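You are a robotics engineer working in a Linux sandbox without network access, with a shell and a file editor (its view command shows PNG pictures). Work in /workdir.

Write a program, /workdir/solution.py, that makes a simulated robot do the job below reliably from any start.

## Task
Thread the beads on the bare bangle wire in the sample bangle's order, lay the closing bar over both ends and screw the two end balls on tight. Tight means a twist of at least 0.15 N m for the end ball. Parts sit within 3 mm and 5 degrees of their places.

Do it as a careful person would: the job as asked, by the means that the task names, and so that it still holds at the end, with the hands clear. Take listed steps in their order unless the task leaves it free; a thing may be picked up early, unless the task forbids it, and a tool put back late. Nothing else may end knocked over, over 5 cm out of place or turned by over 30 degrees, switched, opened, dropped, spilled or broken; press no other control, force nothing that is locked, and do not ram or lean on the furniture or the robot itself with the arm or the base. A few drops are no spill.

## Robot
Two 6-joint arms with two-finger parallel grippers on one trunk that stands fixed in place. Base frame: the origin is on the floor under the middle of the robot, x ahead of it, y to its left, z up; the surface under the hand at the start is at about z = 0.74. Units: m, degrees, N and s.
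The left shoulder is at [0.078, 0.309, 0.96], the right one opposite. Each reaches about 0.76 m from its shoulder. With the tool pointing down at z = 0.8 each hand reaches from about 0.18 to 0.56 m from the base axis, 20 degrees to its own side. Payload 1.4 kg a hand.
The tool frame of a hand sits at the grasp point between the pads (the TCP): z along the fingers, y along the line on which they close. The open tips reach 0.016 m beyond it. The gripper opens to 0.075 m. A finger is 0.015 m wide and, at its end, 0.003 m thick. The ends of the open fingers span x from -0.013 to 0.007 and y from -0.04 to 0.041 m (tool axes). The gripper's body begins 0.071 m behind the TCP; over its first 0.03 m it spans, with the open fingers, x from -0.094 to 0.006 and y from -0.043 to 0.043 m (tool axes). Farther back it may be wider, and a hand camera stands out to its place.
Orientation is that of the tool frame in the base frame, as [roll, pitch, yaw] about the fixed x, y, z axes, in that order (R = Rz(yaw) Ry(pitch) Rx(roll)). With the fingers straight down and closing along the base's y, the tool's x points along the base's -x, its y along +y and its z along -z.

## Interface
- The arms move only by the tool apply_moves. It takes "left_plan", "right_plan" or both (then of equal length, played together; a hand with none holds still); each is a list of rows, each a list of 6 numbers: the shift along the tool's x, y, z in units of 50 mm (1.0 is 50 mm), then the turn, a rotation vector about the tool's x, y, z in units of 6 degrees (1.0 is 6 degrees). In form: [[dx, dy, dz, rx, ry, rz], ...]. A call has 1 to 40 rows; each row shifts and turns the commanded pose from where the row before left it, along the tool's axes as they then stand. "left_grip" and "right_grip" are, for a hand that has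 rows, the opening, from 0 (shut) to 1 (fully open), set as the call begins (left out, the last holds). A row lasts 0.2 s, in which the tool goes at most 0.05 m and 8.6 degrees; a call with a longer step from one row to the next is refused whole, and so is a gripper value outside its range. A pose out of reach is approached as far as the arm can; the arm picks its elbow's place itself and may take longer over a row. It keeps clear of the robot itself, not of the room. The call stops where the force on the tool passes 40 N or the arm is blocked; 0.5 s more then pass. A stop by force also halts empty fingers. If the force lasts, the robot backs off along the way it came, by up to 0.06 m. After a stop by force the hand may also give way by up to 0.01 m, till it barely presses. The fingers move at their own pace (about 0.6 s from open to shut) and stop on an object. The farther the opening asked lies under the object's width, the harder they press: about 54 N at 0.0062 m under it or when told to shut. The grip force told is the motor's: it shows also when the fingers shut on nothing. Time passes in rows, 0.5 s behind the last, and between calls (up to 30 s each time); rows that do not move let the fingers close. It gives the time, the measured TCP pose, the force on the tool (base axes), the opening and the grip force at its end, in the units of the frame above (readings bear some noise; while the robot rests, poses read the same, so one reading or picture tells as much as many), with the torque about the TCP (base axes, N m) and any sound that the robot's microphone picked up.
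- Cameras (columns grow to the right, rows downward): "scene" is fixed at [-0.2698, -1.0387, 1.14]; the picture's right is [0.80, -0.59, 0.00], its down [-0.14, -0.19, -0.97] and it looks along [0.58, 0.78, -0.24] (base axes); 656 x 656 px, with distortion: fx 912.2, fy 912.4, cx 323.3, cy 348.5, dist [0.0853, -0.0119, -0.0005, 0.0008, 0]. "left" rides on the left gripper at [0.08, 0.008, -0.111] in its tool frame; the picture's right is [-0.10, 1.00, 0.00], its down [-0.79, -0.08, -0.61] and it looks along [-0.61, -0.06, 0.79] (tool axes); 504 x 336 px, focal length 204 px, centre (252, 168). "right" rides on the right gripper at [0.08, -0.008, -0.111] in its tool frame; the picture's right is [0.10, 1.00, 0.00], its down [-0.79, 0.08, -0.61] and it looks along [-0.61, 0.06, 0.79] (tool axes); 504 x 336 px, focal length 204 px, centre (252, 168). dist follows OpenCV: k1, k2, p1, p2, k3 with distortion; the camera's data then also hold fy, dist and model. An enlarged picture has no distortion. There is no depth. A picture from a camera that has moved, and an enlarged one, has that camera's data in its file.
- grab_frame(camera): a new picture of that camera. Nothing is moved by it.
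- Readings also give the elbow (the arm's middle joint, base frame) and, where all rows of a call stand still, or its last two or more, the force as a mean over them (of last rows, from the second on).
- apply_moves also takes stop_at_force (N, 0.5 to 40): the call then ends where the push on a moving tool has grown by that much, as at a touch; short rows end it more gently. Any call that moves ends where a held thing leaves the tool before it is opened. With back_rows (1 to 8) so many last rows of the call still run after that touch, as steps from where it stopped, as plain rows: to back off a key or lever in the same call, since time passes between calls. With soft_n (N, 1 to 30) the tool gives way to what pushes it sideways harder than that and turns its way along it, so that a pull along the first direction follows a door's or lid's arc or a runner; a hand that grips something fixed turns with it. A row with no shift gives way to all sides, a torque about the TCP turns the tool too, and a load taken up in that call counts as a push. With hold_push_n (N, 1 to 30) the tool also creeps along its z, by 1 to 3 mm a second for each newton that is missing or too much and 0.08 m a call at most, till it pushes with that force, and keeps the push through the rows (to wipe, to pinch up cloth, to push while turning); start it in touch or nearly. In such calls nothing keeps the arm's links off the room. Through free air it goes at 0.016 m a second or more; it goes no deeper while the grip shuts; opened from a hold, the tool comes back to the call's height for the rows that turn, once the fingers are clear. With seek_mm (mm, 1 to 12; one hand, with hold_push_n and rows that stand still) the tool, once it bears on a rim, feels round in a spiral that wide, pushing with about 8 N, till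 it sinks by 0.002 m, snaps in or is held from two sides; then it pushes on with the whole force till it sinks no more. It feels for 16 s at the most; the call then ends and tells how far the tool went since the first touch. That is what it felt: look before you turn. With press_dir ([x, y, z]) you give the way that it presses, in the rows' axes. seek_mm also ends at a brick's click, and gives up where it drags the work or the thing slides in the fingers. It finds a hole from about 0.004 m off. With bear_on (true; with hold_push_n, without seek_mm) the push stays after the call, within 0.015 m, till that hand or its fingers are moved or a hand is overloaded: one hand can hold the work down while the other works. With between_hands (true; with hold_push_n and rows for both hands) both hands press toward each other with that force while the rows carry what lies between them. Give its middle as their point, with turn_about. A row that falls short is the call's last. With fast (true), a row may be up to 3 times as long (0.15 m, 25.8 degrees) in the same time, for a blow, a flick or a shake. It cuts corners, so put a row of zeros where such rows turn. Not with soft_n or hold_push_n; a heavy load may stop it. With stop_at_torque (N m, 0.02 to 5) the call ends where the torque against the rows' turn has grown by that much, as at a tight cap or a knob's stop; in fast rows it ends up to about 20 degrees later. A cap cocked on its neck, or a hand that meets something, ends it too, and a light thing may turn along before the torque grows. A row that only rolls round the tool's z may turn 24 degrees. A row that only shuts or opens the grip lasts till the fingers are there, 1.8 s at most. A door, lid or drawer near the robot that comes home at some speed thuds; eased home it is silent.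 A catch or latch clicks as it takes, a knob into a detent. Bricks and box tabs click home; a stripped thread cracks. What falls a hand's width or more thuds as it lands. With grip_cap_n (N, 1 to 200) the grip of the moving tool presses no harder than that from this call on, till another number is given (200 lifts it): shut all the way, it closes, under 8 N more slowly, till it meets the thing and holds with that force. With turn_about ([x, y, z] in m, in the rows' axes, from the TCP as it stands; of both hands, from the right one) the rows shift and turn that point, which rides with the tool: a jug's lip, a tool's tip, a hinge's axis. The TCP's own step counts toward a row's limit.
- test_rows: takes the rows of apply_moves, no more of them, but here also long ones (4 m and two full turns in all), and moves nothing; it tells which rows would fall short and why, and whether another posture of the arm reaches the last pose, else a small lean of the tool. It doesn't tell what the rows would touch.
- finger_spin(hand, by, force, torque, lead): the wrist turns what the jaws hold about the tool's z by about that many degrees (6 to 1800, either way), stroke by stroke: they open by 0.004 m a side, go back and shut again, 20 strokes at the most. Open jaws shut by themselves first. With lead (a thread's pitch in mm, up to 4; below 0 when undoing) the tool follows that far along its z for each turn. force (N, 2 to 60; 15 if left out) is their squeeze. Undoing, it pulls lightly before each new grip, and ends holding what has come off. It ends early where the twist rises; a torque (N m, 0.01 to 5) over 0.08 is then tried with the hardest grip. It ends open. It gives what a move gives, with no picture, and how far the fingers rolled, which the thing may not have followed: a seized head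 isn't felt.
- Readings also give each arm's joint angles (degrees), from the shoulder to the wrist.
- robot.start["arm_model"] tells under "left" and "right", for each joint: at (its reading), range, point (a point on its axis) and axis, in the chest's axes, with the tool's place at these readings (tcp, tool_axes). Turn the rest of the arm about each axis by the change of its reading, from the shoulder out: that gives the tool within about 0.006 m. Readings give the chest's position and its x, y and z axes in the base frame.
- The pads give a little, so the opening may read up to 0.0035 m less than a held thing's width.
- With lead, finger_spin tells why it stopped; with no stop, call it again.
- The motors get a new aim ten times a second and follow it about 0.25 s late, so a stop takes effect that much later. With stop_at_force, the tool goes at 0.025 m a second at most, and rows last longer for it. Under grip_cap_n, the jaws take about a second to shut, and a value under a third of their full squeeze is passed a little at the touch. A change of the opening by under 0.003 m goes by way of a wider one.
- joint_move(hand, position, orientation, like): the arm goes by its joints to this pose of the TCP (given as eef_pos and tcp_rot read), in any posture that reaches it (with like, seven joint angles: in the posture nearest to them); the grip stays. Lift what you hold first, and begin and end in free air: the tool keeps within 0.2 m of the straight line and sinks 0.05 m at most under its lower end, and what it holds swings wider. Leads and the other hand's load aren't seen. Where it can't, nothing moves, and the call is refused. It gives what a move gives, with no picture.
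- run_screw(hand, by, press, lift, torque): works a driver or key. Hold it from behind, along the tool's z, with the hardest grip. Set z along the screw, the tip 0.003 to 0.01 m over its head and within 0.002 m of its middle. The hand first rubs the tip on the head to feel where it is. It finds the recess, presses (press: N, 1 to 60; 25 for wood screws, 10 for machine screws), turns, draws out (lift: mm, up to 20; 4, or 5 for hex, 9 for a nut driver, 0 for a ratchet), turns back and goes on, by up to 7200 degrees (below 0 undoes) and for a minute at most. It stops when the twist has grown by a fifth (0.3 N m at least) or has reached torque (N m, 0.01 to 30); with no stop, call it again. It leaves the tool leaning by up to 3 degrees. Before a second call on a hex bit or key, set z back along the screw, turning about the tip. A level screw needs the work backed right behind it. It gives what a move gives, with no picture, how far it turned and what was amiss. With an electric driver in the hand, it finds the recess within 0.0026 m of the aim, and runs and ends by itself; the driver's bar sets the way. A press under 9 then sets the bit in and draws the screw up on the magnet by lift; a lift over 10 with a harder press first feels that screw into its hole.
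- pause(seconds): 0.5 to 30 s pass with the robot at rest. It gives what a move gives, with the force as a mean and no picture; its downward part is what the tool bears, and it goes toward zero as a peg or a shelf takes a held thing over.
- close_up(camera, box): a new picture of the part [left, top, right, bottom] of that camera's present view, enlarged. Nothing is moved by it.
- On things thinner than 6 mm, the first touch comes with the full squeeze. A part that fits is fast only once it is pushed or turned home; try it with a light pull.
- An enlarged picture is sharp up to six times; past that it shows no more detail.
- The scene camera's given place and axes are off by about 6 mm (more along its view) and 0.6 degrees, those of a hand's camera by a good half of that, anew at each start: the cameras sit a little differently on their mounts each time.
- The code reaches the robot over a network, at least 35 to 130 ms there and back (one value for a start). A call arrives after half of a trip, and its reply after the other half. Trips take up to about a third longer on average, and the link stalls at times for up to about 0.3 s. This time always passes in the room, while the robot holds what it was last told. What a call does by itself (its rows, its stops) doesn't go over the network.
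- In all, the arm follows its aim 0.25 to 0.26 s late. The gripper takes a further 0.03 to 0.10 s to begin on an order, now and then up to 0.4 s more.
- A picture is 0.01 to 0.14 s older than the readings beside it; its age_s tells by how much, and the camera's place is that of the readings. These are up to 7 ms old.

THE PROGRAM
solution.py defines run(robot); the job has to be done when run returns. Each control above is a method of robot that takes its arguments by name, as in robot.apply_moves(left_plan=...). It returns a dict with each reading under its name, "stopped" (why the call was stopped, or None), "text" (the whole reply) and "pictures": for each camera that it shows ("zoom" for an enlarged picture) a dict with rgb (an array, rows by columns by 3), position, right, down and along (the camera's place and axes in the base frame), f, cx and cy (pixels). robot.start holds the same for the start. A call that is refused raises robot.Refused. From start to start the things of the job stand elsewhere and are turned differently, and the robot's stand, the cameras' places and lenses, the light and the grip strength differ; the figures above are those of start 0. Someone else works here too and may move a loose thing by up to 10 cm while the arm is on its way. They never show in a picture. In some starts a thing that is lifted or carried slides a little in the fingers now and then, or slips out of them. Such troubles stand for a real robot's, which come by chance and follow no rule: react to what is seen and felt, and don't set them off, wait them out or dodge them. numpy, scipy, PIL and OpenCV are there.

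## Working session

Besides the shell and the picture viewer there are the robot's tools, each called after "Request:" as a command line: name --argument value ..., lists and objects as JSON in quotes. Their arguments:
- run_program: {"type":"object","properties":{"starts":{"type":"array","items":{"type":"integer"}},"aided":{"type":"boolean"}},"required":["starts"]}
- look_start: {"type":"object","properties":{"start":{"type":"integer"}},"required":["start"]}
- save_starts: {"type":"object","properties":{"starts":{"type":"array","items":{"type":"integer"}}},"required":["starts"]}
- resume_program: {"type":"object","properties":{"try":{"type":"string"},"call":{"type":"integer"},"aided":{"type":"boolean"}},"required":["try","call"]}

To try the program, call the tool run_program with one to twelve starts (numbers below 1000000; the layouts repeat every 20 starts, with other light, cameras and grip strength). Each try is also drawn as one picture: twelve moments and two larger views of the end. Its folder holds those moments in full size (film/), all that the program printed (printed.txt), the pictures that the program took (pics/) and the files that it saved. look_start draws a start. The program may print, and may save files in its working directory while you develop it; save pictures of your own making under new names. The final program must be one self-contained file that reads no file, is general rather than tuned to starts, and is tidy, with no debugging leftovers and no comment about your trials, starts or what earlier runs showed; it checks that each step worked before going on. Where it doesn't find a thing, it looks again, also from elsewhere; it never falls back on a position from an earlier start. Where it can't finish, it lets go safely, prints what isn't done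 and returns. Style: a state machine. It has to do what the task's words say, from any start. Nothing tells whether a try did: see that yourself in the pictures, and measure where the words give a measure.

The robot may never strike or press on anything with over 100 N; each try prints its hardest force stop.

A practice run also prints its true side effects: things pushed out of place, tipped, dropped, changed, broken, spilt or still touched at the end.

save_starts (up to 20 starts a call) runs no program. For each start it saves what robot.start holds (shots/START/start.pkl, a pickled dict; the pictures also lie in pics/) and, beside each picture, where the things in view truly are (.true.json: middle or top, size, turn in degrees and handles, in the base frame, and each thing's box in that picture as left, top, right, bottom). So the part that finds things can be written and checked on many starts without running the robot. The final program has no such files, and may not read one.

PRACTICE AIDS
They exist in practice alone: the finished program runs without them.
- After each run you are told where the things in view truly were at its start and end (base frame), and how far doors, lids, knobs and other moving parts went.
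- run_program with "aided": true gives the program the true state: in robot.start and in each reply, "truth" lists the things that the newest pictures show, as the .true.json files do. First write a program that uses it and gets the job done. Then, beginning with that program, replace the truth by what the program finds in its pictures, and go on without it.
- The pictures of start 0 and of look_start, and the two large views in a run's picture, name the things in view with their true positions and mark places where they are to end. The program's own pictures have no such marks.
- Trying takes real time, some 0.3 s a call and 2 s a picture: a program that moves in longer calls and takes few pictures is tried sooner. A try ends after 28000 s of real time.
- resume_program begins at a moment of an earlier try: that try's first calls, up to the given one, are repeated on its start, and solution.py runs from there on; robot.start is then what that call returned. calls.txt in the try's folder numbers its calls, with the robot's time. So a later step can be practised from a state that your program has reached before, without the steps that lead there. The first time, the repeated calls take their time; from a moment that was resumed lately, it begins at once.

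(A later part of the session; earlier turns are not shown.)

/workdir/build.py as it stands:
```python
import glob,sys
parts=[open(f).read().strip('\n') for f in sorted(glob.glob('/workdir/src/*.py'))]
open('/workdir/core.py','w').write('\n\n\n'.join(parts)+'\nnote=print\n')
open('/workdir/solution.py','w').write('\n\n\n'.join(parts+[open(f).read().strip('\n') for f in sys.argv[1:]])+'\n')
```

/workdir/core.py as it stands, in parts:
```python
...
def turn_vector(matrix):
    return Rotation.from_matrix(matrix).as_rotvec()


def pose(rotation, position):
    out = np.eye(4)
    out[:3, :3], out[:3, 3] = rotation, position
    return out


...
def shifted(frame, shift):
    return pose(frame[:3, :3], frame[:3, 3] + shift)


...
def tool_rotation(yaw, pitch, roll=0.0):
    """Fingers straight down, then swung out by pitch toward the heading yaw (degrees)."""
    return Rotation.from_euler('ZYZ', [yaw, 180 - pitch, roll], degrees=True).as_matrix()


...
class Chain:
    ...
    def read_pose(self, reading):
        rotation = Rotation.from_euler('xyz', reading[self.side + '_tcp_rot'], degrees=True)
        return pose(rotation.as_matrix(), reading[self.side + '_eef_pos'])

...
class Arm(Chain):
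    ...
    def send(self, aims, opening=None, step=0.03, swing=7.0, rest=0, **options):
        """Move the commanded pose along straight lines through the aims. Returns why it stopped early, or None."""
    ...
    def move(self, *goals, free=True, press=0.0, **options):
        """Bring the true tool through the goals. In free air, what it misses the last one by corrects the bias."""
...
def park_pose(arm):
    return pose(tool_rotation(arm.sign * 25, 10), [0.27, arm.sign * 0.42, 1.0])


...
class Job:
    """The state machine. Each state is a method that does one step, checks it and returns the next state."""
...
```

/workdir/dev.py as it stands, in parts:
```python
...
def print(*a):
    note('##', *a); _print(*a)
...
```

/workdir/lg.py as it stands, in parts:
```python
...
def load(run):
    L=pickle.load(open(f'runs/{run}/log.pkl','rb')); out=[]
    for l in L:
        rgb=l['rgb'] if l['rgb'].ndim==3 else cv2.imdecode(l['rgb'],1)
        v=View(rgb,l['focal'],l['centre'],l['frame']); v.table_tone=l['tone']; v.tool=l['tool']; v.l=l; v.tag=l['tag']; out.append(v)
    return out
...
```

```bash
cd /workdir && cat src/20_view.py src/30_round.py src/35_shape.py
```

```text
# ---------------------------------------------------------------- pictures

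OPPONENT_COLOURS = np.float32([[1 / 3, 1 / 3, 1 / 3], [0.8, -0.8, 0], [-0.4, -0.4, 0.8]])
TONE_AXES = OPPONENT_COLOURS * np.float32([[1], [2.5], [2.5]])
TONE_FLOOR = 12


def camera_pose(picture):
    axes = np.transpose([picture['right'], picture['down'], picture['along']])
    return pose(Rotation.from_matrix(axes).as_matrix(), picture['position'])


class View:
    """A picture with its pinhole camera."""

    def __init__(self, rgb, focal, centre, frame):
        self.rgb, self.focal, self.centre, self.frame = rgb, focal, np.asarray(centre, float), frame

    @property
    def eye(self):
        return self.frame[:3, 3]

    @property
    def matrix(self):
        return np.array([[self.focal, 0, self.centre[0]], [0, self.focal, self.centre[1]], [0, 0, 1]])

    def project(self, points):
        p = local(self.frame, points)
        return self.centre + self.focal * p[..., :2] / np.maximum(p[..., 2:], 1e-4)

    def ray(self, pixels):
        xy = (np.asarray(pixels, float) - self.centre) / self.focal
        return unit(np.concatenate([xy, np.ones_like(xy[..., :1])], -1)) @ self.frame[:3, :3].T

    def on_level(self, pixels, z):
        return meet_level(self.eye, self.ray(pixels), z)

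    def pixels(self, step=1):
        rows, columns = self.rgb.shape[:2]
        return np.stack(np.meshgrid(np.arange(0.0, columns, step), np.arange(0.0, rows, step)), -1)

    def shows(self, points, margin=0.0):
        pixels = self.project(points)
        return np.all((pixels >= margin) & (pixels <= np.array(self.rgb.shape[1::-1]) - 1 - margin), -1)

    def covered(self, bodies, margin):
        """The mask of convex bodies, each given by its corners, with a margin in pixels."""
        mask = np.zeros(self.rgb.shape[:2], np.uint8)
        for corners in bodies:
            hull = cv2.convexHull(np.clip(self.project(corners), -2e4, 2e4).astype(np.int32))
            cv2.polylines(cv2.fillConvexPoly(mask, hull, 1), [hull], True, 1, 2 * margin)
        return mask

    def facing(self, point, pixel_size, half):
        """The part round a point, as an upright camera aimed at it would see it: balls are circles there."""
        along = unit(point - self.eye)
        right = unit(np.cross(along, UP + [1e-3, 0, 0]))
        frame = pose(np.transpose([right, np.cross(along, right), along]), self.eye)
        out = View(None, norm(point - self.eye) / pixel_size, [half, half], frame)
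        shrink = self.focal / out.focal
        source = cv2.GaussianBlur(self.rgb, (0, 0), 0.45 * shrink) if shrink > 1.3 else self.rgb
        warp = self.matrix @ self.frame[:3, :3].T @ frame[:3, :3] @ np.linalg.inv(out.matrix)
        out.rgb = cv2.warpPerspective(source, warp, (2 * half + 1,) * 2, borderMode=cv2.BORDER_REPLICATE,
                                      flags=cv2.INTER_CUBIC | cv2.WARP_INVERSE_MAP)
        return out


class HandView(View):
    """A picture of a hand's camera, which keeps the joint angles it was taken at."""

    def __init__(self, picture, chain, joints):
        super().__init__(picture['rgb'], picture['f'], [picture['cx'] - 0.5, picture['cy'] - 0.5], None)
        self.chain, self.joints = chain, joints
        self.put(chain.true(joints))

    def put(self, tool):
        self.tool, self.frame = tool, tool @ self.chain.mount

    @property
    def table_tone(self):
        return self.chain.table_tone


def meet_level(eye, rays, z):
    return eye + rays * (z - eye[..., 2:]) / np.minimum(rays[..., 2:], -1e-3)


def sample(image, pixels):
    pixels = np.asarray(pixels, np.float32)
    shape = pixels.shape[:-1] + image.shape[2:]
    if not pixels.size:
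        return np.zeros(shape, image.dtype)
    flat = pixels.reshape(-1, pixels.shape[-2], 2)
    return cv2.remap(image, flat[..., 0], flat[..., 1], cv2.INTER_LINEAR, borderMode=cv2.BORDER_REPLICATE).reshape(shape)


def tones(rgb, blur=0.7):
    """Lightness, redness and blueness on a log scale, where exposure and colour cast are mere offsets."""
    return cv2.transform(np.log(cv2.GaussianBlur(rgb.astype(np.float32), (0, 0), blur) + TONE_FLOOR), TONE_AXES)


def rgb_of(tone):
    return np.exp(np.linalg.solve(TONE_AXES, tone)) - TONE_FLOOR
# ---------------------------------------------------------------- beads and balls in pictures

# Redness and blueness of each kind of round part against the table's.
PALETTE = {'white': (-0.06, 0.19), 'teal': (-1.84, 1.09), 'pink': (1.12, 0.24), 'yellow': (0.27, -2.13),
           'purple': (0.64, 1.44), 'red': (2.31, -0.69), 'orange': (1.31, -1.86), 'blue': (-1.12, 2.04),
           'ball': (0.28, -1.32)}


@dataclass(eq=False)
class Sighting:
    """A round thing in one picture."""
    view: View
    ray: np.ndarray
    distance: float
    roundness: float
    kind: str
    free: float

    def at(self, z=TABLE_Z + RADIUS):
        return meet_level(self.view.eye, self.view.frame[:3, :3] @ self.ray, z)


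def colour_of(tone):
    """The palette's name for a tone that is given against the table's, or None."""
    misses = {name: norm(tone[1:] - np.array(hue)) / (0.13 + 0.3 * norm(hue)) for name, hue in PALETTE.items()}
    name = min(misses, key=misses.get)
    return name if misses[name] < 1 else None


def kind_of(tone, table_tone):
    """The kind of round part with a tone that is given against the table's. Gold is paler than yellow."""
    name = colour_of(tone)
    if name in ('yellow', 'ball'):
        _, green, blue = rgb_of(tone + table_tone) / rgb_of(table_tone)
        return 'ball' if blue > green * (0.27 + 0.15 * green) else 'yellow'
    return None if name == 'white' and tone[0] < -0.8 else name


def is_stand(tone):
    return (tone[..., 1] < -0.8) & (np.abs(tone[..., 2] - 0.6) < 0.7)


def is_ground(tone):
    """Whether tones, given against the table's, are those of the table, a beading board or the stand's foot."""
    return (np.abs(tone[..., 1]) < 0.25) & (np.abs(tone[..., 2]) < 0.62) & (tone[..., 0] > -1.25) | is_stand(tone)


def round_spots(view, floor=0.12):
    """Places on the table where a bead-sized disc stands out from all that is round it."""
    middle = view.on_level(np.array(view.rgb.shape[1::-1]) / 2, TABLE_Z)
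    size = RADIUS * view.focal / norm(middle - view.eye)
    step = max(2, int(size / 6))
    pixels = view.pixels(step)
    points = view.on_level(pixels, TABLE_Z + RADIUS)
    rays = unit(points - view.eye)
    across = unit(np.cross(rays, view.frame[:3, 1]))
    a, b = (view.project(points + RADIUS * e) - pixels for e in (across, np.cross(rays, across)))
    image = tones(view.rgb, max(0.8, size / 12))
    steps = [norm(sample(image, pixels + 0.7 * (a * c + b * s)) - sample(image, pixels + 1.25 * (a * c + b * s)))
             for c, s in circle(20)]
    score = np.sort(steps, 0)[2:9].mean(0)
    score[(points[..., 0] < 0.13) | (points[..., 0] > 0.92) | (np.abs(points[..., 1]) > 0.75)] = 0
    peaks = (score > floor) & (score == cv2.dilate(score, np.ones((7, 7), np.uint8)))
    return sorted(zip(score[peaks], points[peaks]), key=lambda spot: -spot[0])


def fit_round(view, point):
    """Fit the outline of the bead-sized ball that lies about at a point."""
    radius = 32.0
    patch = view.facing(point, RADIUS / radius, 60)
    image = tones(patch.rgb, max(1.0, 0.5 * patch.focal / view.focal))
    spokes = circle(72)
    centre = patch.centre.copy()
    design = np.c_[spokes, np.ones(len(spokes))]
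    for reach in (9, 4):
        radii = radius + np.arange(-reach, reach + 0.1, 0.5)
        along = centre + spokes[:, None] * radii[:, None]
        best = norm(sample(image, along + spokes[:, None]) - sample(image, along - spokes[:, None])).argmax(1)
        edge, found = centre + spokes * radii[best, None], (best > 0) & (best < len(radii) - 1)
        for scale in (4, 2, 1.5, 1, 1, 1):
            miss = norm(edge - centre) - radius
            weight = found / (1 + (miss / scale) ** 2) + 1e-6
            step = np.linalg.lstsq(design * weight[:, None], miss * weight, rcond=None)[0]
            centre, radius = centre + step[:2], radius + step[2]
    inside = np.median(image[norm(patch.pixels() - np.clip(centre, 30, 90)) < 26], 0) - view.table_tone
    ring = sample(image, centre + 46 * spokes) - view.table_tone
    return Sighting(view, patch.ray(centre) @ view.frame[:3, :3], RADIUS * patch.focal / max(radius, 1.0),
                    np.mean(found & (np.abs(miss) < 2)), kind_of(inside, view.table_tone), np.mean(is_ground(ring)))


def sight_round_parts(view):
    """The beads and balls that a picture shows on the table."""
    out = []
    for contrast, point in round_spots(view):
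        size = RADIUS * view.focal / local(view.frame, point)[2]
        if size < 4.2 or not view.shows(point, 1.2 * size) or any(norm(s.at() - point) < 0.01 for s in out):
            continue
        seen = fit_round(view, point)
        if (seen.kind and seen.roundness > 0.42 and seen.free > 0.6 and (seen.kind == 'white' or contrast > 0.5)
                and 0.8 < seen.distance / norm(point - view.eye) < 1.35):
            out.append(seen)
    return out
# ---------------------------------------------------------------- exact shapes in close pictures

@dataclass(eq=False)
class Shape:
    """Points on the edges of a body, each with its direction and the normals of the two faces that meet there.

    Edges that are not solid must be missing in a picture: they mark where a rod has ended.
    """
    points: np.ndarray
    tangents: np.ndarray
    normals: np.ndarray
    sharp: np.ndarray
    solid: np.ndarray

    @classmethod
    def of(cls, edges, missing=()):
        columns = [np.broadcast_arrays(*edge, i < len(edges)) for i, edge in enumerate([*edges, *missing])]
        points, tangents, first, second, sharp, solid = (np.concatenate(c) for c in zip(*columns))
        return cls(points, unit(tangents), np.stack([first, second], 1), sharp[:, 0], solid[:, 0])

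    @classmethod
    def joined(cls, pieces):
        """One body made of several shapes, each at its frame."""
        columns = [(place(f, s.points), s.tangents @ f[:3, :3].T, s.normals @ f[:3, :3].T, s.sharp, s.solid)
                   for s, f in pieces]
        return cls(*(np.concatenate(c) for c in zip(*columns)))

    def seen_from(self, eye):
        front = np.einsum('nij,nj->ni', self.normals, eye - self.points) > 0
        return np.where(self.sharp, front.any(1), front[:, 0] != front[:, 1])


def rim(radius, centre, normal):
    """The edge of an upright hole."""
    out = level(np.arange(0, 360, 10))
    return centre + radius * out, np.cross(UP, out), normal, normal, True


def lathe(profile, sharp):
    """The edges of a turned body. The profile gives radius and height in mm, from the bottom up."""
    out = level(np.arange(0, 360, 6))
    before, after = (level(np.arange(0, 360, 6) + half) for half in (-3, 3))
    profile = np.array(profile) / 1000
    runs = np.diff(profile, axis=0)
    edges = []
    for i, ((r, h), (dr, dh)) in enumerate(zip(profile, runs)):
        if i:
            below = runs[i - 1, 1] * out - runs[i - 1, 0] * UP
            edges.append((r * out + h * UP, np.cross(UP, out), below, dh * out - dr * UP, i in sharp))
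        count = round(dh / (0.09 * profile[:, 0].max()))
        for t in (np.arange(count) + 0.5) / max(count, 1):
            edges.append(((r + t * dr) * out + (h + t * dh) * UP, dr * out + dh * UP,
                          dh * before - dr * UP, dh * after - dr * UP, False))
    return edges


def cuboid(size):
    edges = []
    for along, first, second in (np.roll(np.eye(3), k, 0) for k in range(3)):
        steps = np.arange(0.001, size @ along, 0.0015 if size @ along > 0.03 else 0.0007)[:, None] - size @ along / 2
        for a, b in itertools.product((first, -first), (second, -second)):
            edges.append(((a + b) * size / 2 + steps * along, along, a, b, True))
    return edges


BEAD = Shape.of(lathe([(0, -6), (6.17, -6), (7.43, -4), (7.93, -1.7), (7.93, 1.7), (7.43, 4), (6.17, 6), (0, 6)], (1, 6))
                + [rim(0.0035, side * 0.006 * UP, side * UP) for side in (-1, 1)])
BALL = Shape.of(lathe([(0, -7.5), (5.58, -7.5), (7.3, -5.1), (7.95, -2), (7.95, 1.75), (6.8, 5.3), (4.15, 7.5),
                       (0, 7.5)], (1,)) + [rim(0.0028, -0.0075 * UP, -UP)])
BALL_MOUTH = Shape.of([rim(radius, -0.0075 * UP, -UP) for radius in (0.0027, 0.0029, 0.0056)])
BAR_HOLES = np.outer([-0.5, 0.5], [WIRE_SPAN, 0, 0])
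BAR = Shape.of(cuboid(BAR_SIZE) + [rim(0.0032, hole + UP * BAR_SIZE / 2, UP) for hole in BAR_HOLES])
THREAD = [(1.97, -5.9), (1.95, -0.8), (0.7, 0), (0, 0)]
OVER_THE_TIP = lathe([(1.97, 1), (1.97, 6)], ())
WIRE_END = Shape.of(lathe([(1.97, -11)] + THREAD, (1,)), missing=OVER_THE_TIP)
WIRE_STUB = Shape.of(lathe(THREAD, ()), missing=OVER_THE_TIP)
WIRE_PIECE = Shape.of(lathe([(1.97, -1), (1.97, 1)], ()))


@dataclass(eq=False)
class Fit:
    """Where one picture shows a body, and the share of its edges that the picture bears out."""
    frame: np.ndarray
    support: float
    view: View

    @property
    def position(self):
        return self.frame[:3, 3]

    @property
    def axis(self):
        return self.frame[:3, 2]


class Edges:
    """The edges that a picture shows round a point."""

    def __init__(self, view, point, reach, pixel_size=0.0001, in_front=()):
        self.view, self.pixel_size = view, pixel_size
        self.patch = view.facing(point, pixel_size, int(reach / pixel_size))
        self.hidden = self.patch.covered(in_front, int(0.001 / pixel_size))
        blur = max(1.2, 0.7 * self.patch.focal / view.focal)
        light = (self.patch.rgb / np.float32(255)) ** 1.5
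        image = cv2.transform(cv2.GaussianBlur(light, (0, 0), blur), OPPONENT_COLOURS)
        self.faint = 0.018 * (cv2.blur(image[..., 0], (15, 15)) + 0.01)
        self.slopes = [cv2.Sobel(image, -1, *order, scale=1 / 8) for order in ((1, 0), (0, 1))]
        self.maps = None

    def outline(self, shape, frame, solid=True):
        """The visible edge points of a body: in space, in the patch, and their normals in the patch."""
        seen = shape.seen_from(local(frame, self.view.eye)) & (shape.solid == solid)
        points, tangents = place(frame, shape.points[seen]), shape.tangents[seen] @ frame[:3, :3].T
        free = sample(self.hidden, self.patch.project(points)) == 0
        points, tangents = points[free], tangents[free]
        pixels = self.patch.project(points)
        along = unit(self.patch.project(points + 1e-5 * tangents) - pixels + 1e-12)
        return points, pixels, along[:, ::-1] * [1, -1]

    @staticmethod
    def strength(across, along, faint):
        return np.maximum(across - along, 0) / (across + faint)

    def search(self, shape, frame, reach):
        """The body shifted across the line of sight to where its outline matches best, and the match."""
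        if self.maps is None:
            gx, gy = self.slopes
            slopes = [norm(gx * c + gy * s) for c, s in np.float32(circle(24)[:12])]
            strengths = [self.strength(slopes[k], slopes[k - 6], self.faint) for k in range(12)]
            self.maps = [cv2.blur(cv2.dilate(s, None, iterations=2), (3, 3)) for s in strengths]
        span, count = int(reach / self.pixel_size), 1
        score = np.zeros((2 * span + 1,) * 2, np.float32)
        for solid, tally in ((True, np.add), (False, np.subtract)):
            _, pixels, normals = self.outline(shape, frame, solid)
            count += solid * len(pixels)
            bins = np.round(np.arctan2(normals[:, 1], normals[:, 0]) * 12 / np.pi).astype(int) % 12
            for (u, v), k in zip(np.clip(np.round(pixels).astype(int), span, len(self.maps[0]) - span - 1), bins):
                tally(score, self.maps[k][v - span:v + span + 1, u - span:u + span + 1], out=score)
        _, best, _, where = cv2.minMaxLoc(score)
        scale = norm(frame[:3, 3] - self.view.eye) / self.patch.focal
        return shifted(frame, self.patch.frame[:3, :2] @ (np.array(where) - span) * scale), best / count

    def misses(self, shape, frame, reach):
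        """How far, in pixels, the picture's edges lie off the outline, how clear they are, and the derivatives."""
        points, pixels, normals = self.outline(shape, frame)
        if len(points) < 8:
            return np.zeros(1), np.zeros(1), np.zeros((1, 6))
        offsets = np.arange(-reach, reach + 0.1, 0.25)
        gx, gy = (sample(s, pixels[:, None] + normals[:, None] * offsets[:, None]) for s in self.slopes)
        c, s = normals.T[..., None, None]
        across, along = cv2.blur(norm(gx * c + gy * s), (5, 1)), norm(gy * c - gx * s)
        rows, best = np.arange(len(points)), across.argmax(1)
        clear = self.strength(across[rows, best], along[rows, best], sample(self.faint, pixels))
        clear *= (best > 0) & (best < len(offsets) - 1)
        pull = normals @ self.patch.frame[:3, :2].T
        sight = (points - self.view.eye) / local(self.patch.frame, points)[:, 2:]
        pull = pull - np.sum(pull * sight, 1, keepdims=True) * self.patch.frame[:3, 2]
        pull *= self.patch.focal / local(self.patch.frame, points)[:, 2:]
        return offsets[best], clear, np.c_[pull, np.cross(points - frame[:3, 3], pull)]

    def fit(self, shape, frame, depth=0.01, tilt=0.01, spin=0.01):
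        """Move the body till its outline lies on the picture's edges. The rest says how far off it may be."""
        sight, axis, moved = unit(frame[:3, 3] - self.view.eye), frame[:3, 2], np.zeros(6)
        prior = np.diag([1e4] * 3 + [np.radians(tilt) ** -2] * 3)
        prior[:3, :3] += np.outer(sight, sight) / depth ** 2
        prior[3:, 3:] += np.outer(axis, axis) * (np.radians(spin) ** -2 - np.radians(tilt) ** -2)
        for reach, scale in ((7, 4), (6, 3), (4, 2), (3, 1.2), (3, 0.8), (3, 0.8)):
            miss, clear, slope = self.misses(shape, frame, reach)
            weighted = slope.T * clear / (1 + (miss / scale) ** 2)
            step = np.linalg.solve(weighted @ slope + prior, weighted @ miss - prior @ moved)
            frame, moved = pose(turn(step[3:]) @ frame[:3, :3], frame[:3, 3] + step[:3]), moved + step
        return Fit(frame, float(np.mean((clear > 0.25) & (np.abs(miss) < 1.3))), self.view)

    def find(self, shape, frames, reach, keep=1, **leeway):
        """The best fit that comes of several guesses, each of which may be off by the reach."""
        found = sorted((self.search(shape, frame, reach) for frame in frames), key=lambda f: -f[1])
        return max((self.fit(shape, frame, **leeway) for frame, _ in found[:keep]), key=lambda f: f.support)
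```

```bash
cd /workdir && cat src/40_calib.py src/45_layout.py src/47_parts.py
```

```text
# ---------------------------------------------------------------- calibration

def fingertips(opening):
    """The points of the two fingers that stand out farthest in the hand's picture (tool axes)."""
    return np.array([[0.0065, side * (opening / 2 + 0.0017), 0.015] for side in (-1, 1)])


def measure_table_tone(views):
    found = []
    for view in views:
        points = view.on_level(view.pixels(4), TABLE_Z)
        image = tones(view.rgb)[::4, ::4][(np.abs(points[..., 0] - 0.52) < 0.28) & (np.abs(points[..., 1]) < 0.45)]
        if len(image) > 100:
            found.append(np.median(image[image[:, 0] >= np.median(image[:, 0])], 0))
    return np.median(found, 0)


def sight_fingertip(views, tip):
    """The ray to a fingertip in the camera's axes. It is what stays dark in all pictures."""
    mount = views[0].chain.given_mount
    in_tool = [View(v.rgb, v.focal, v.centre, mount) for v in views]
    patches = [v.facing(tip, 0.0001, 130) for v in in_tool if v.shows(tip, 15)]
    grey = np.percentile([p.rgb.max(2) for p in patches], 75, axis=0)
    dark = grey < (np.percentile(grey, 1) + np.percentile(grey, 70)) / 2
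    _, labels, stats, _ = cv2.connectedComponentsWithStats(dark.astype(np.uint8))
    rows, columns = np.nonzero(labels == 1 + stats[1:, cv2.CC_STAT_AREA].argmax())
    return patches[0].ray([columns[rows < rows.min() + 12].mean(), rows.min()]) @ mount[:3, :3]


def group_sightings(sightings, gate):
    """Sightings of one and the same thing, the nearest first."""
    groups = []
    for seen in sorted(sightings, key=lambda s: s.distance):
        def miss(group):
            point = local(seen.view.frame, group[0].at())
            return norm(np.cross(point, seen.ray))
        same = min((g for g in groups if g[0].kind == seen.kind), key=miss, default=None)
        if same and miss(same) < gate:
            same.append(seen)
        else:
            groups.append([seen])
    return groups


def rest_height(group):
    """Height of a round part's middle, by whether the table or a grey board shows round it."""
    view, point = group[0].view, group[0].at()
    ring = np.c_[point[:2] + 0.012 * circle(36), np.full(36, TABLE_Z + 0.004)]
    ring = ring[norm(np.cross(ring - point, unit(point - view.eye))) > 1.25 * RADIUS]
    on_board = np.mean(sample(tones(view.rgb), view.project(ring))[:, 2] - view.table_tone[2] > 0.2) > 0.2
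    return TABLE_Z + on_board * BOARD_HEIGHT + (BALL_HEIGHT if group[0].kind == 'ball' else BEAD_HEIGHT) / 2


def calibrate(views, sightings, opening):
    """Fit both arms' errors so that all pictures agree on where the beads and the fingertips are."""
    chains = list(dict.fromkeys(v.chain for v in views))
    tips = fingertips(opening)
    tip_rays = [np.array([sight_fingertip([v for v in views if v.chain is c], t) for t in tips]) for c in chains]
    stations = {}
    for view in views:
        stations.setdefault((view.chain, view.joints.tobytes()), []).append(view)
    central = [min((v for v in views if v.chain is c), key=lambda v: norm(v.eye[:2] - [0.35, 0])) for c in chains]
    size = len(chains) * len(Chain.ERROR_SCALE)

    def apply(x):
        for chain, part in zip(chains, np.split(x[:size], len(chains))):
            chain.errors = Chain.USUAL_ERRORS + part * Chain.ERROR_SCALE
        for same in stations.values():
            tool = same[0].chain.true(same[0].joints)
            for each in same:
                each.put(tool)
        tip_miss = [unit(local(c.mount, tips)) - rays for c, rays in zip(chains, tip_rays)]
        off_reading = [(v.tool - v.chain.nominal(v.joints))[:3, 3] / [0.003, 0.007, 0.006] for v in central]
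        return np.r_[x[:size], np.ravel(tip_miss) / 0.0007, np.ravel(off_reading)]

    def softened(miss):
        length = norm(miss)[:, None] + 1e-9
        return (miss / length * np.sqrt(4 * np.log1p(length ** 2 / 4))).ravel()

    clear = [s for s in sightings if s.kind != 'white' and s.roundness > 0.6 and s.free > 0.9]
    x = np.zeros(size)
    for gate in (0.09, 0.04, 0.02):
        apply(x)
        points = np.array([s.at() for s in clear])
        pairs = np.array([(i, j) for i, j in itertools.combinations(range(len(clear)), 2)
                          if clear[i].kind == clear[j].kind and norm(points[i] - points[j]) < gate])
        if len(pairs) < 20:
            raise Trouble('too few beads are in sight to check the cameras by')

        def pair_misses(y):
            prior = apply(y)
            at = np.array([s.at() for s in clear])
            return np.r_[prior, softened((at[pairs[:, 0]] - at[pairs[:, 1]]) / (gate / 8))]
        x = least_squares(pair_misses, x, max_nfev=8).x

    apply(x)
    groups = [g for g in group_sightings([s for s in sightings if s.roundness > 0.55 and s.free > 0.9], 0.009)
              if len(g) > 1]
    marks = np.array([g[0].at(rest_height(g)) for g in groups])
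    seen = [s for g in groups for s in g]
    index = np.repeat(np.arange(len(groups)), [len(g) for g in groups])
    rays = np.array([s.ray for s in seen])

    def ray_misses(y):
        prior, moves = apply(y), y[size:].reshape(-1, 3) / 1000
        frames = np.array([s.view.frame for s in seen])
        expected = np.einsum('ni,nij->nj', (marks + moves)[index] - frames[:, :3, 3], frames[:, :3, :3])
        return np.r_[prior, softened((unit(expected) - rays) / 0.0015), softened(moves[:, 2:] / 0.0005)]
    apply(least_squares(ray_misses, np.r_[x, np.zeros(marks.size)], max_nfev=12).x)
# ---------------------------------------------------------------- the things on the table

STAND_RADIUS = 0.05
STAND_TOP_Z = TABLE_Z + 0.012
BOARD_SIZE = np.array([0.22, 0.17])
SAMPLE_TOP_Z = TABLE_Z + 0.15
CHARM_DROP = 0.08
# The beads on one side of a bangle, from the charm up: to the side, below the wire's ends (m), and their lean (degrees).
BEAD_PLACES = [(0.02, 0.0775, 57), (0.029, 0.068, 36), (0.035, 0.056, 14), (0.036, 0.043, 0), (0.036, 0.0305, 0),
               (0.036, 0.0185, 0)]


@dataclass(eq=False)
class Block:
    """An upright box with round corners, which the hands keep clear of."""
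    middle: np.ndarray
    top: float
    size: tuple = (0.0, 0.0)
    yaw: float = 0.0
    radius: float = 0.0

    def beside(self, points):
        axes = level(np.array([self.yaw, self.yaw + 90]))
        out = np.abs((points - self.middle) @ axes.T) - np.divide(self.size, 2)
        return norm(np.maximum(out, 0)) + np.minimum(out.max(-1), 0) - self.radius

    def gap(self, points):
        out = np.stack([self.beside(points), points[..., 2] - self.top], -1)
        return norm(np.maximum(out, 0)) + np.minimum(out.max(-1), 0)


class TopView:
    """The table from above, put together from the hands' pictures."""
    CELL = 0.002

    def __init__(self, views, opening):
        self.views = views
        self.tones = [tones(v.rgb) - np.float32(v.table_tone) for v in views]
        self.open = [1 - v.covered([place(v.tool, finger_corners(opening, s)) for s in (-1, 1)], 8) for v in views]

    def patches(self, test, z, share=0.6, smooth=3):
        """The patches on a level whose tones pass a test in most pictures, the largest first."""
        grid = np.stack(np.meshgrid(np.arange(0.16, 0.92, self.CELL), np.arange(-0.8, 0.8, self.CELL), z), -1)[:, :, 0]
        passed, shown = np.zeros((2,) + grid.shape[:2])
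        for view, image, free in zip(self.views, self.tones, self.open):
            pixels = view.project(grid)
            weight = sample(free, pixels) * view.shows(grid)
            passed += weight * sample(test(image).astype(np.float32), pixels)
            shown += weight
        mask = (passed > share * shown + 1e-3).astype(np.uint8)
        for operation in (cv2.MORPH_CLOSE, cv2.MORPH_OPEN):
            mask = cv2.morphologyEx(mask, operation, cv2.getStructuringElement(cv2.MORPH_ELLIPSE, (smooth, smooth)))
        outlines = cv2.findContours(mask, cv2.RETR_EXTERNAL, cv2.CHAIN_APPROX_SIMPLE)[0]
        blocks = []
        for outline in sorted(outlines, key=cv2.contourArea, reverse=True):
            middle, size, yaw = cv2.minAreaRect(grid[outline[:, 0, 1], outline[:, 0, 0], :2].astype(np.float32))
            blocks.append(Block(np.r_[middle, z], z, (max(size), min(size)), wrap(yaw + 90 * (size[1] > size[0]), 180)))
        return blocks

    def stand(self):
        for patch in self.patches(is_stand, STAND_TOP_Z, smooth=13):
            if np.abs(np.array(patch.size) - 2 * STAND_RADIUS).max() < 0.014 and abs(patch.middle[1]) < 0.35:
                return Block(patch.middle, STAND_TOP_Z, radius=STAND_RADIUS)
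        raise Trouble('the stand is not in sight')

    def boards(self):
        patches = self.patches(lambda t: (t[..., 0] < -0.15) & (norm(t[..., 1:] - [-0.05, 0.42]) < 0.2),
                               TABLE_Z + BOARD_HEIGHT, 0.5, 11)
        return [Block(p.middle, p.top, BOARD_SIZE, p.yaw) for p in patches
                if np.abs(p.size - BOARD_SIZE + 0.018).max() < 0.02]

    def cups(self):
        """Dishes, which show round at the height of their rim, and taller cups."""
        patches = self.patches(lambda t: norm(t[..., 1:]) > 0.7, TABLE_Z + 0.04, 0.8, 15)
        return [Block(p.middle, TABLE_Z + (0.04 if p.size[0] - p.size[1] < 0.016 else 0.11), (p.size[0] - p.size[1], 0),
                      p.yaw, p.size[1] / 2) for p in patches if 0.04 < p.size[1] < 0.16 and abs(p.middle[1]) > 0.35]

    def bar(self):
        best = None
        for patch in self.patches(lambda t: (t[..., 2] < -0.55) | (t[..., 0] < -1.1), BAR_REST_Z, 0.5, 5):
            shown = [v for v in self.views if v.shows(patch.middle, 40)]
            if shown and 0.05 < patch.size[0] < 0.135 and patch.size[1] < 0.05:
                view = min(shown, key=lambda v: norm(v.eye - patch.middle))
                fit = find_bar(view, patch.middle, patch.yaw + np.arange(-15, 16, 3), 0.025, 0.0005)
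                best = max(best or fit, fit, key=lambda f: f.support)
        return best.frame if best and best.support > 0.45 else None

    def sample(self):
        """Roughly, the frame of the sample bangle: a red charm, beads and a gold bar before a dark board."""
        def spots(pairs):
            return np.array([[0, side * y, -drop] for side in (1, -1) for y, drop, *_ in pairs])
        signs = [(spots([(0, CHARM_DROP)]), lambda t: t[..., 1] > 0.7),
                 (spots([(0.01, 0.0095), (0.025, 0.0095), (0.036, 0)]), lambda t: t[..., 2] < -0.6),
                 (spots([(0.005, 0.052), (0.018, 0.047), (0.021, 0.037), (0.021, 0.027)]), is_charcoal),
                 (spots(BEAD_PLACES), lambda t: ~is_charcoal(t))]
        masks = [[cv2.GaussianBlur(test(image) * np.float32(free), (0, 0), 1.8) for _, test in signs]
                 for image, free in zip(self.tones, self.open)]

        def best(places):
            frames = np.array([upright(yaw, p) for p in places for yaw in range(-70, 71, 5)])
            points = [np.einsum('fij,nj->fni', frames[:, :3, :3], p) + frames[:, None, :3, 3] for p, _ in signs]
            scores = sum(np.prod([(sample(m, view.project(p)) * view.shows(p)).mean(1) + 0.05
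                                  for m, p in zip(its_masks, points)], 0) for view, its_masks in zip(self.views, masks))
            return frames[scores.argmax()]

        charms = [p.middle + CHARM_DROP * UP for p in self.patches(signs[0][1], SAMPLE_TOP_Z - CHARM_DROP, 0.3, 1)
                  if p.size[0] < 0.03]
        if not charms:
            raise Trouble('the sample bangle is not in sight')
        rough, steps = best(charms)[:3, 3], np.arange(-0.006, 0.0061, 0.002)
        return best([rough + [x, y, 0] for x in steps for y in steps])


def is_charcoal(tone):
    return (tone[..., 0] < -0.65) & (norm(tone[..., 1:] - [0, 0.25]) < 0.5)


def find_bar(view, middle, yaws, reach, pixel_size):
    """Fit the closing bar, which lies flat near a place with one of these headings."""
    edges = Edges(view, middle, reach + 0.056, pixel_size)
    frame, _ = max((edges.search(BAR, upright(yaw, middle), reach) for yaw in yaws),
                   key=lambda found: found[1])
    frame[:3, 3] = meet_level(view.eye, frame[:3, 3] - view.eye, middle[2])
    return edges.fit(BAR, frame, depth=0.005, spin=5)
# ---------------------------------------------------------------- the parts and the bangle

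@dataclass(eq=False)
class Part:
    """A bead (by its colour), a 'ball' or the 'bar'. The z of its frame is what points up on the wire's end."""
    kind: str
    frame: np.ndarray
    tried: list = field(default_factory=list)

    def __str__(self):
        return {'ball': 'end ball', 'bar': 'closing bar'}.get(self.kind, f'{self.kind} bead')

    @property
    def is_bead(self):
        return self.kind not in ('ball', 'bar')

    @property
    def position(self):
        return self.frame[:3, 3]

    @property
    def shape(self):
        return {'ball': BALL, 'bar': BAR}.get(self.kind, BEAD)

    @property
    def height(self):
        return {'ball': BALL_HEIGHT, 'bar': BAR_SIZE[2]}.get(self.kind, BEAD_HEIGHT)

    @property
    def depth(self):
        """How far its middle lies above the ground."""
        if self.kind == 'bar':
            return float(np.clip(self.position[2] - TABLE_Z, self.height / 2 + 0.001, 0.007))
        return self.height / 2 if abs(self.frame[2, 2]) > 0.95 else RADIUS

    @property
    def block(self):
        if self.kind == 'bar':
            return Block(self.position, self.position[2] + self.height / 2, (0.1, 0.034), heading(self.frame[:3, 0]))
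        return Block(self.position, self.position[2] + self.depth, radius=RADIUS)

    def kind_in(self, view):
        """What kind of round part a picture shows on this one's flank."""
        eye = local(self.frame, view.eye)
        flank = view.facing(place(self.frame, 0.9 * RADIUS * unit(eye * [1, 1, 0])), 0.0002, 14)
        return kind_of(np.median(tones(flank.rgb), (0, 1)) - view.table_tone, view.table_tone)

    def fit_lie(self, views):
        """Find how a round part lies: on one of its ends, on its side, or leaning on something."""
        lies = [(0, 0, 0.1)] + [(yaw, 90, 0) for yaw in range(0, 180 if self.is_bead else 360, 15)]
        lies += [(yaw, tilt, 0) for yaw in range(0, 360, 30) for tilt in (30, 60)] if self.is_bead else [(0, 180, 0)]
        found = []
        for view, point in views:
            edges = Edges(view, point, 0.012, 0.00015)
            found.append([])
            for yaw, tilt, favour in lies:
                fit = edges.find(self.shape, [upright(yaw, point, tilt)], 0.0015, tilt=10 if self.is_bead else 1)
                shows_mouth = not self.is_bead and fit.axis @ unit(point - view.eye) > 0.45
                mouth = edges.fit(BALL_MOUTH, fit.frame, depth=1e-4).support if shows_mouth else 0
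                found[-1].append((fit.support + favour * (fit.axis[2] > 0.98) + 2 * max(mouth - 0.4, 0), fit))
        best = np.sum([[score for score, _ in row] for row in found], 0).argmax()
        fit = found[0][best][1]
        tilt = np.degrees(np.arccos(fit.axis[2]))
        tilt -= wrap(tilt, 90) * (abs(wrap(tilt, 90)) < 10)
        self.frame = upright(heading(fit.axis), (fit.position + views[0][1]) / 2, tilt)
        return fit.support


class Bangle:
    """A bangle. Its frame lies midway between the wire's ends, with y toward the left one.

    places holds its parts in these axes, in the order in which they go on; count tells how many are on.
    """

    def __init__(self, frame):
        self.frame, self.count = frame, 0
        self.places = [Part('bead', upright(90 * end, [0, end * y, -drop], lean))
                       for y, drop, lean in BEAD_PLACES for end in (1, -1)]
        self.places.append(Part('bar', upright(90, [0, 0, -0.01])))
        self.places += [Part('ball', upright(0, [0, end * WIRE_SPAN / 2, 0.003])) for end in (1, -1)]

    @property
    def middle(self):
        return self.frame[:3, 3]

    @property
    def yaw(self):
        return heading(self.frame[:3, 0])

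    @property
    def next(self):
        return self.places[self.count]

    @property
    def has_bar(self):
        return self.count > 2 * len(BEAD_PLACES)

    @property
    def end(self):
        """Which end the next part goes on: 1 left, -1 right, 0 both."""
        return np.sign(self.next.position[1])

    @property
    def block(self):
        return Block(self.middle, self.middle[2] + RADIUS, (0, WIRE_SPAN), self.yaw, RADIUS)

    @property
    def corners(self):
        return place(self.frame, [(0, y, z) for y in (-0.04, 0.04) for z in (-CHARM_DROP, 0.005)])

    def tip(self, end):
        return place(self.frame, [0, end * WIRE_SPAN / 2, 0])

    def end_marks(self):
        """What shows at each end, with its frame: the bare wire, its stub over the bar, or the ball."""
        bare = WIRE_STUB if self.has_bar else WIRE_END
        return [(BALL, ball.frame) if ball in self.places[:self.count] else (bare, upright(0, ball.position * [1, 1, 0]))
                for ball in self.places[-2:]]

    def find(self, view, turns):
        """Find it in a picture, turned by about one of these angles. Returns how well the picture bears it out."""
        pieces = self.end_marks() + [(p.shape if i < self.count else WIRE_PIECE, p.frame)
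                                     for i, p in enumerate(self.places[:-2])]
        edges = Edges(view, self.corners.mean(0), 0.07, 0.00025)
        sight = unit(self.middle - view.eye)
        for angles, step, reach in ((turns, 0.004, 0.01), (range(-3, 4), 0.0015, 0.003)):
            guesses = [upright(self.yaw + angle, self.middle + k * step * sight) for angle in angles for k in (-1, 0, 1)]
            fit = edges.find(Shape.joined(pieces), guesses, reach, keep=2, depth=0.005, tilt=0.1, spin=5)
            self.frame = upright(heading(fit.frame[:3, 0]), fit.position)
        return fit.support

    def find_ends(self, view, reach, in_front=()):
        """Where a picture shows the two ends. Their distance from the camera follows from their span."""
        rays = []
        for shape, frame in self.end_marks():
            guess = self.frame @ frame
            fit = Edges(view, guess[:3, 3], 0.0135 + reach, 0.00013, in_front).find(shape, [guess], reach, depth=1e-4)
            note('end', fit.support, (fit.position - guess[:3, 3]) * 1e3)
            if fit.support < 0.45:
                raise Trouble('the wire is not where it was')
            rays.append(fit.position - frame[2, 3] * UP - view.eye)
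        along, sights = self.frame[:3, 1], unit(rays)
        weights = np.eye(3) + 10 * np.outer(along, along)
        design = np.vstack([weights @ (sights.T * [1, -1]), 0.12 * np.eye(2)])
        fars = np.linalg.lstsq(design, np.r_[weights @ (WIRE_SPAN * along - rays[0] + rays[1]), 0, 0], rcond=None)[0]
        tips = view.eye + rays + fars[:, None] * sights
        note('fars', fars * 1e3, (tips[0] - tips[1] - WIRE_SPAN * along) * 1e3)
        if norm(tips[0] - tips[1] - WIRE_SPAN * along) > 0.0025 or np.abs(fars).max() > reach:
            raise Trouble('the ends of the wire are not seen clearly')
        return tips

    def part_at(self, index):
        return Part(self.places[index].kind, self.frame @ self.places[index].frame)
```

```bash
cd /workdir && for s in 100 111 114; do echo == $s; grep -n -m1 -B9 -A2 "robot's body" runs/024_start$s/trace.txt | cut -c1-330; done; grep -h -o "row [0-9]* ([^)]*)" runs/0*/trace.txt | sed 's/row [0-9]* //; s/short by.*//' | sort | uniq -c
```

```text
== 100
246-[96] check yellow bead 0.867 [ 0.19 -0.02  0.12] yellow
247-[96] >> advance call 325 snap 78 t=427 real=836 7
248-[96] >> choose call 325 snap 79 t=427 real=836 8
249-[96] >> inspect call 325 snap 80 t=427 real=836 8
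250-[97] inspect white bead 0.906 [ 319.30 -254.53  749.95] [ 0.00  0.00  1.00]
251-[97] >> plan call 327 snap 81 t=432 real=845 8
252-[97] >> pick call 327 snap 82 t=432 real=845 8
253-[97] pick right [  21.71  145.00    0.00] [  3.05   0.00  12.05] 0.032
254-[98]   fit 0.813 [-4.80 -0.71 -0.27] [ 21.03   1.07  34.70] [-0.06  1.01  0.00]
255:[98] !! settle right hand out of reach, approached as far as the arm can: row 3 (row 3: the arm would meet the robot's body; short by 0.005 m and 0.0 degrees)
256-[98] !! settle right hand out of reach, approached as far as the arm can: row 1 (row 1: the arm would meet the robot's body; short by 0.006 m and 0.0 degrees)
257-[98] !! settle right hand out of reach, approached as far as the arm can: row 1 (row 1: the arm would meet the robot's body; short by 0.006 m and 0.0 degrees)
== 111
166-[77] wire 0.599 [ 494.68   53.39  869.82] 0.293
167-[77] check pink bead 0.797 [ 0.15 -0.85 -0.04] pink
168-[77] >> advance call 207 snap 59 t=278 real=539 4
169-[77] >> choose call 207 snap 60 t=278 real=539 5
170-[77] >> inspect call 207 snap 61 t=278 real=539 5
171-[78] inspect pink bead 0.838 [ 280.61  329.90  748.34] [ 0.00  0.00  1.00]
172-[78] >> plan call 209 snap 62 t=283 real=545 5
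173-[78] >> pick call 209 snap 63 t=283 real=545 5
174-[78] pick left [  51.47  140.00    0.00] [  3.10   0.00  12.10] 0.032
175:[78] !! travel left hand out of reach, approached as far as the arm can: row 3 (row 3: the arm would meet the robot's body; short by 0.013 m and 2.0 degrees)
176-[78] !! travel left hand out of reach, approached as far as the arm can: row 1 (row 1: the arm would meet the robot's body; short by 0.008 m and 7.0 degrees)
177-[79]   fit 0.867 [-2.01 -0.20  2.61] [-18.29   1.11 204.31] [-0.09  2.35  0.00]
== 114
84-[53] wire 0.688 [ 496.89   44.24  867.30] -0.503
85-[53] check white bead 0.812 [-0.42  1.07  0.10] white
86-[53] >> advance call 137 snap 29 t=197 real=398 2
87-[53] >> choose call 137 snap 30 t=197 real=398 3
88-[53] >> inspect call 137 snap 31 t=197 real=398 3
89-[54] inspect white bead 0.867 [ 321.69 -282.93  748.53] [-0.00 -0.00  1.00]
90-[54] >> plan call 139 snap 32 t=202 real=406 3
91-[54] >> pick call 139 snap 33 t=202 real=406 3
92-[54] pick right [ -0.05 145.00   0.00] [  3.05   0.00  12.05] 0.032
93:[54] !! travel right hand out of reach, approached as far as the arm can: row 2 (row 2: the arm would meet the robot's body; short by 0.004 m and 0.0 degrees)
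94-[55]   fit 0.126 [-1.57 -1.77 -1.90] [23.12 -3.63 40.62] [-0.82  0.48  0.00]
95-[55] ## pick: the white bead is not where it was
     29 (left hand)
     59 (right hand)
      1 (row 10: joint 4 at its end (1 is at the shoulder)
      1 (row 11: the arm can't take that pose from this posture; 
      1 (row 12: joint 4 at its end (1 is at the shoulder)
      1 (row 12: the arm would meet the robot's body; 
      1 (row 13: the arm would meet the robot's body; 
      1 (row 14: joint 4 at its end (1 is at the shoulder)
      1 (row 14: the arm can't take that pose from this posture; 
      1 (row 14: the arm is stretched; 
      1 (row 14: the arm would meet the robot's body; 
      1 (row 15: joint 4 at its end (1 is at the shoulder)
      1 (row 16: joint 4 at its end (1 is at the shoulder)
      1 (row 19: joint 6 at its end (1 is at the shoulder)
     39 (row 1: joint 4 at its end (1 is at the shoulder)
      3 (row 1: joint 4, 5 at its end (1 is at the shoulder)
      4 (row 1: joint 4, 6 at its end (1 is at the shoulder)
      3 (row 1: joint 6 at its end (1 is at the shoulder)
      8 (row 1: the arm can't take that pose from this posture; 
      8 (row 1: the arm is stretched; 
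     33 (row 1: the arm would meet the robot's body; 
      1 (row 20: joint 4 at its end (1 is at the shoulder)
      1 (row 29: joint 6 at its end (1 is at the shoulder)
      1 (row 29: the arm is stretched; 
      6 (row 2: joint 4 at its end (1 is at the shoulder)
      5 (row 2: joint 6 at its end (1 is at the shoulder)
      3 (row 2: the arm can't take that pose from this posture; 
      1 (row 2: the arm is stretched; 
      4 (row 2: the arm would meet the robot's body; 
      1 (row 33: joint 4 at its end (1 is at the shoulder)
      7 (row 3: joint 4 at its end (1 is at the shoulder)
      1 (row 3: joint 4, 6 at its end (1 is at the shoulder)
      1 (row 3: joint 6 at its end (1 is at the shoulder)
      3 (row 3: the arm would meet the robot's body; 
      5 (row 4: joint 4 at its end (1 is at the shoulder)
      1 (row 4: joint 6 at its end (1 is at the shoulder)
      2 (row 4: the arm is stretched; 
      6 (row 5: joint 4 at its end (1 is at the shoulder)
      1 (row 5: joint 4, 6 at its end (1 is at the shoulder)
      1 (row 5: the arm can't take that pose from this posture; 
      3 (row 6: joint 4 at its end (1 is at the shoulder)
      2 (row 6: joint 5 at its end (1 is at the shoulder)
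      1 (row 6: the arm would meet the robot's body; 
      2 (row 7: the arm can't take that pose from this posture; 
      1 (row 7: the arm would meet the robot's body; 
      1 (row 8: joint 4 at its end (1 is at the shoulder)
      1 (row 8: the arm can't take that pose from this posture; 
```

```bash
cd /workdir && cat > summ.py <<'E'
import sys,glob,re
for f in sorted(glob.glob(f'/workdir/runs/{sys.argv[1]}*/trace.txt')):
    L=open(f).read().split('\n'); last=[l for l in L if '>>' in l][-1]
    print('==',f.split('/')[-2],last)
    cnt=sn=''; seen={}; out=0
    for l in L:
        if '>>' in l: cnt=l.split()[-1]; sn=l.split()[6]
        if '##' in l or ('!!' in l and 'torque grew' not in l):
            key=(cnt,re.sub(r'[\d\.\-]+','',l)[:60]); seen[key]=seen.get(key,0)+1
            if seen[key]<=2 and out<16: print('  ',f'n={cnt} snap={sn}',l[:170]); out+=1
E
python3 - <<'E'
import pickle,numpy as np
st=pickle.load(open('/workdir/shots/0/start.pkl','rb'))
print(st['arm_model']['right'])
print([k for k in st])
E
ls runs/024_start100; sed -n 1,5p runs/024_start100/calls.txt | cut -c1-200
```

```text
{'at': [12.53, 8.62, 0.0, 89.88, 81.09, 89.63, 12.6], 'range': [[-148.0, 173.0], [-88.0, 118.0], [0.0, 0.0], [2.0, 175.0], [-88.0, 88.0], [2.0, 178.0], [-118.0, 118.0]], 'point': [[0.06, -0.3, -0.0409], [0.0795, -0.2956, 0.0], [0.0795, -0.2956, 0.0], [0.1182, -0.287, 0.261], [0.3634, -0.2326, 0.2841], [0.4024, -0.2239, 0.2104], [0.3641, -0.2322, 0.1748]], 'axis': [[0.0, 0.0, 1.0], [-0.2169, 0.9762, 0.0], [0.0, 0.0, 0.0], [-0.2169, 0.9762, 0.0], [-0.2169, 0.9762, 0.0], [-0.9762, -0.2169, -0.0072], [0.0056, 0.0078, -1.0]], 'slides': [False, False, False, False, False, False, False], 'tcp': [0.3208, -0.2311, 0.0436], 'tool_axes': [[-1.0, 0.0012, -0.0056], [0.0012, 1.0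, 0.0078], [0.0056, 0.0078, -1.0]]}
['stopped', 'text', 'clock', 'left_eef_pos', 'left_tcp_rot', 'left_force', 'left_moment', 'left_width', 'left_gripper_force', 'left_joint angles', 'left_elbow', 'right_eef_pos', 'right_tcp_rot', 'right_force', 'right_moment', 'right_width', 'right_gripper_force', 'right_joint angles', 'right_elbow', 'chest position', 'chest axes', 'pictures', 'arm_model']
calls.txt
film
film.png
log.pkl
moves.pkl
pics
printed.txt
snaps.pkl
solution.py
trace.txt
1 3.0 s apply_moves
2 5.4 s apply_moves
3 7.2 s apply_moves
4 7.2 s close_up
5 7.3 s close_up
```

```bash
cd /workdir && cat > exp_t.py <<'E'
def run(robot):
    import time
    job = Job(robot); arm = job.arms[1]; out = []
    job.arms[0].move(park_pose(job.arms[0]))
    arm.move(pose(tool_rotation(0, 20), [0.42, -0.3, 0.92]))
    def rows(aims):
        r, s = [], arm.aim
        for e in aims:
            r.append(np.r_[(e[:3, 3] - s[:3, 3]) @ s[:3, :3] / 0.05, np.degrees(turn_vector(s[:3, :3].T @ e[:3, :3])) / 6].tolist()); s = e
        return r
    t = time.time()
    for y, z, yaw, pitch in itertools.product((-0.3, -0.15, -0.45), (0.75, 0.8, 0.85, 0.9), (0, 45, -45), (0, 25, 45)):
        R = tool_rotation(yaw, pitch)
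        try:
            r = robot.test_rows(right_plan=rows([pose(R, [0.42, y, z]), pose(R, [0.12, y, z])]))
            out.append((y, z, yaw, pitch, r['text']))
        except robot.Refused as e:
            out.append((y, z, yaw, pitch, 'REFUSED ' + str(e)))
    print(time.time() - t, list(r), out[0], out[2], robot.pause(seconds=0.5)['clock'])
    import pickle; pickle.dump(out, open('probe.pkl', 'wb'))
    def rep(tag, r): print(tag, np.round((arm.read_pose(r) - arm.aim)[:3, 3] * 1e3, 1), np.round(np.degrees(turn_vector(arm.aim[:3, :3].T @ arm.read_pose(r)[:3, :3])), 2), r['clock'])
    rep('before', arm.reading)
    for k in range(2):
        r = robot.joint_move(hand='right', position=arm.aim[:3, 3].tolist(), orientation=Rotation.from_matrix(arm.aim[:3, :3]).as_euler('xyz', degrees=True).tolist()); rep('jm', r)
        r = robot.apply_moves(right_plan=[[0] * 6]); rep('still', r)
    arm.aim = shifted(arm.aim, [0, 0.03, 0.03])
    r = robot.joint_move(hand='right', position=arm.aim[:3, 3].tolist(), orientation=Rotation.from_matrix(arm.aim[:3, :3]).as_euler('xyz', degrees=True).tolist()); rep('jm', r); print(r['text'][-300:])
    r = robot.apply_moves(right_plan=[[0] * 6]); rep('still', r)
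    a = arm.aim
    arm.send([shifted(a, [0, -0.03, -0.03])]); rep('back', arm.reading)
    arm.send([a]); rep('again', arm.reading)
E
python3 build.py exp_t.py
```

```text
(no output)
```

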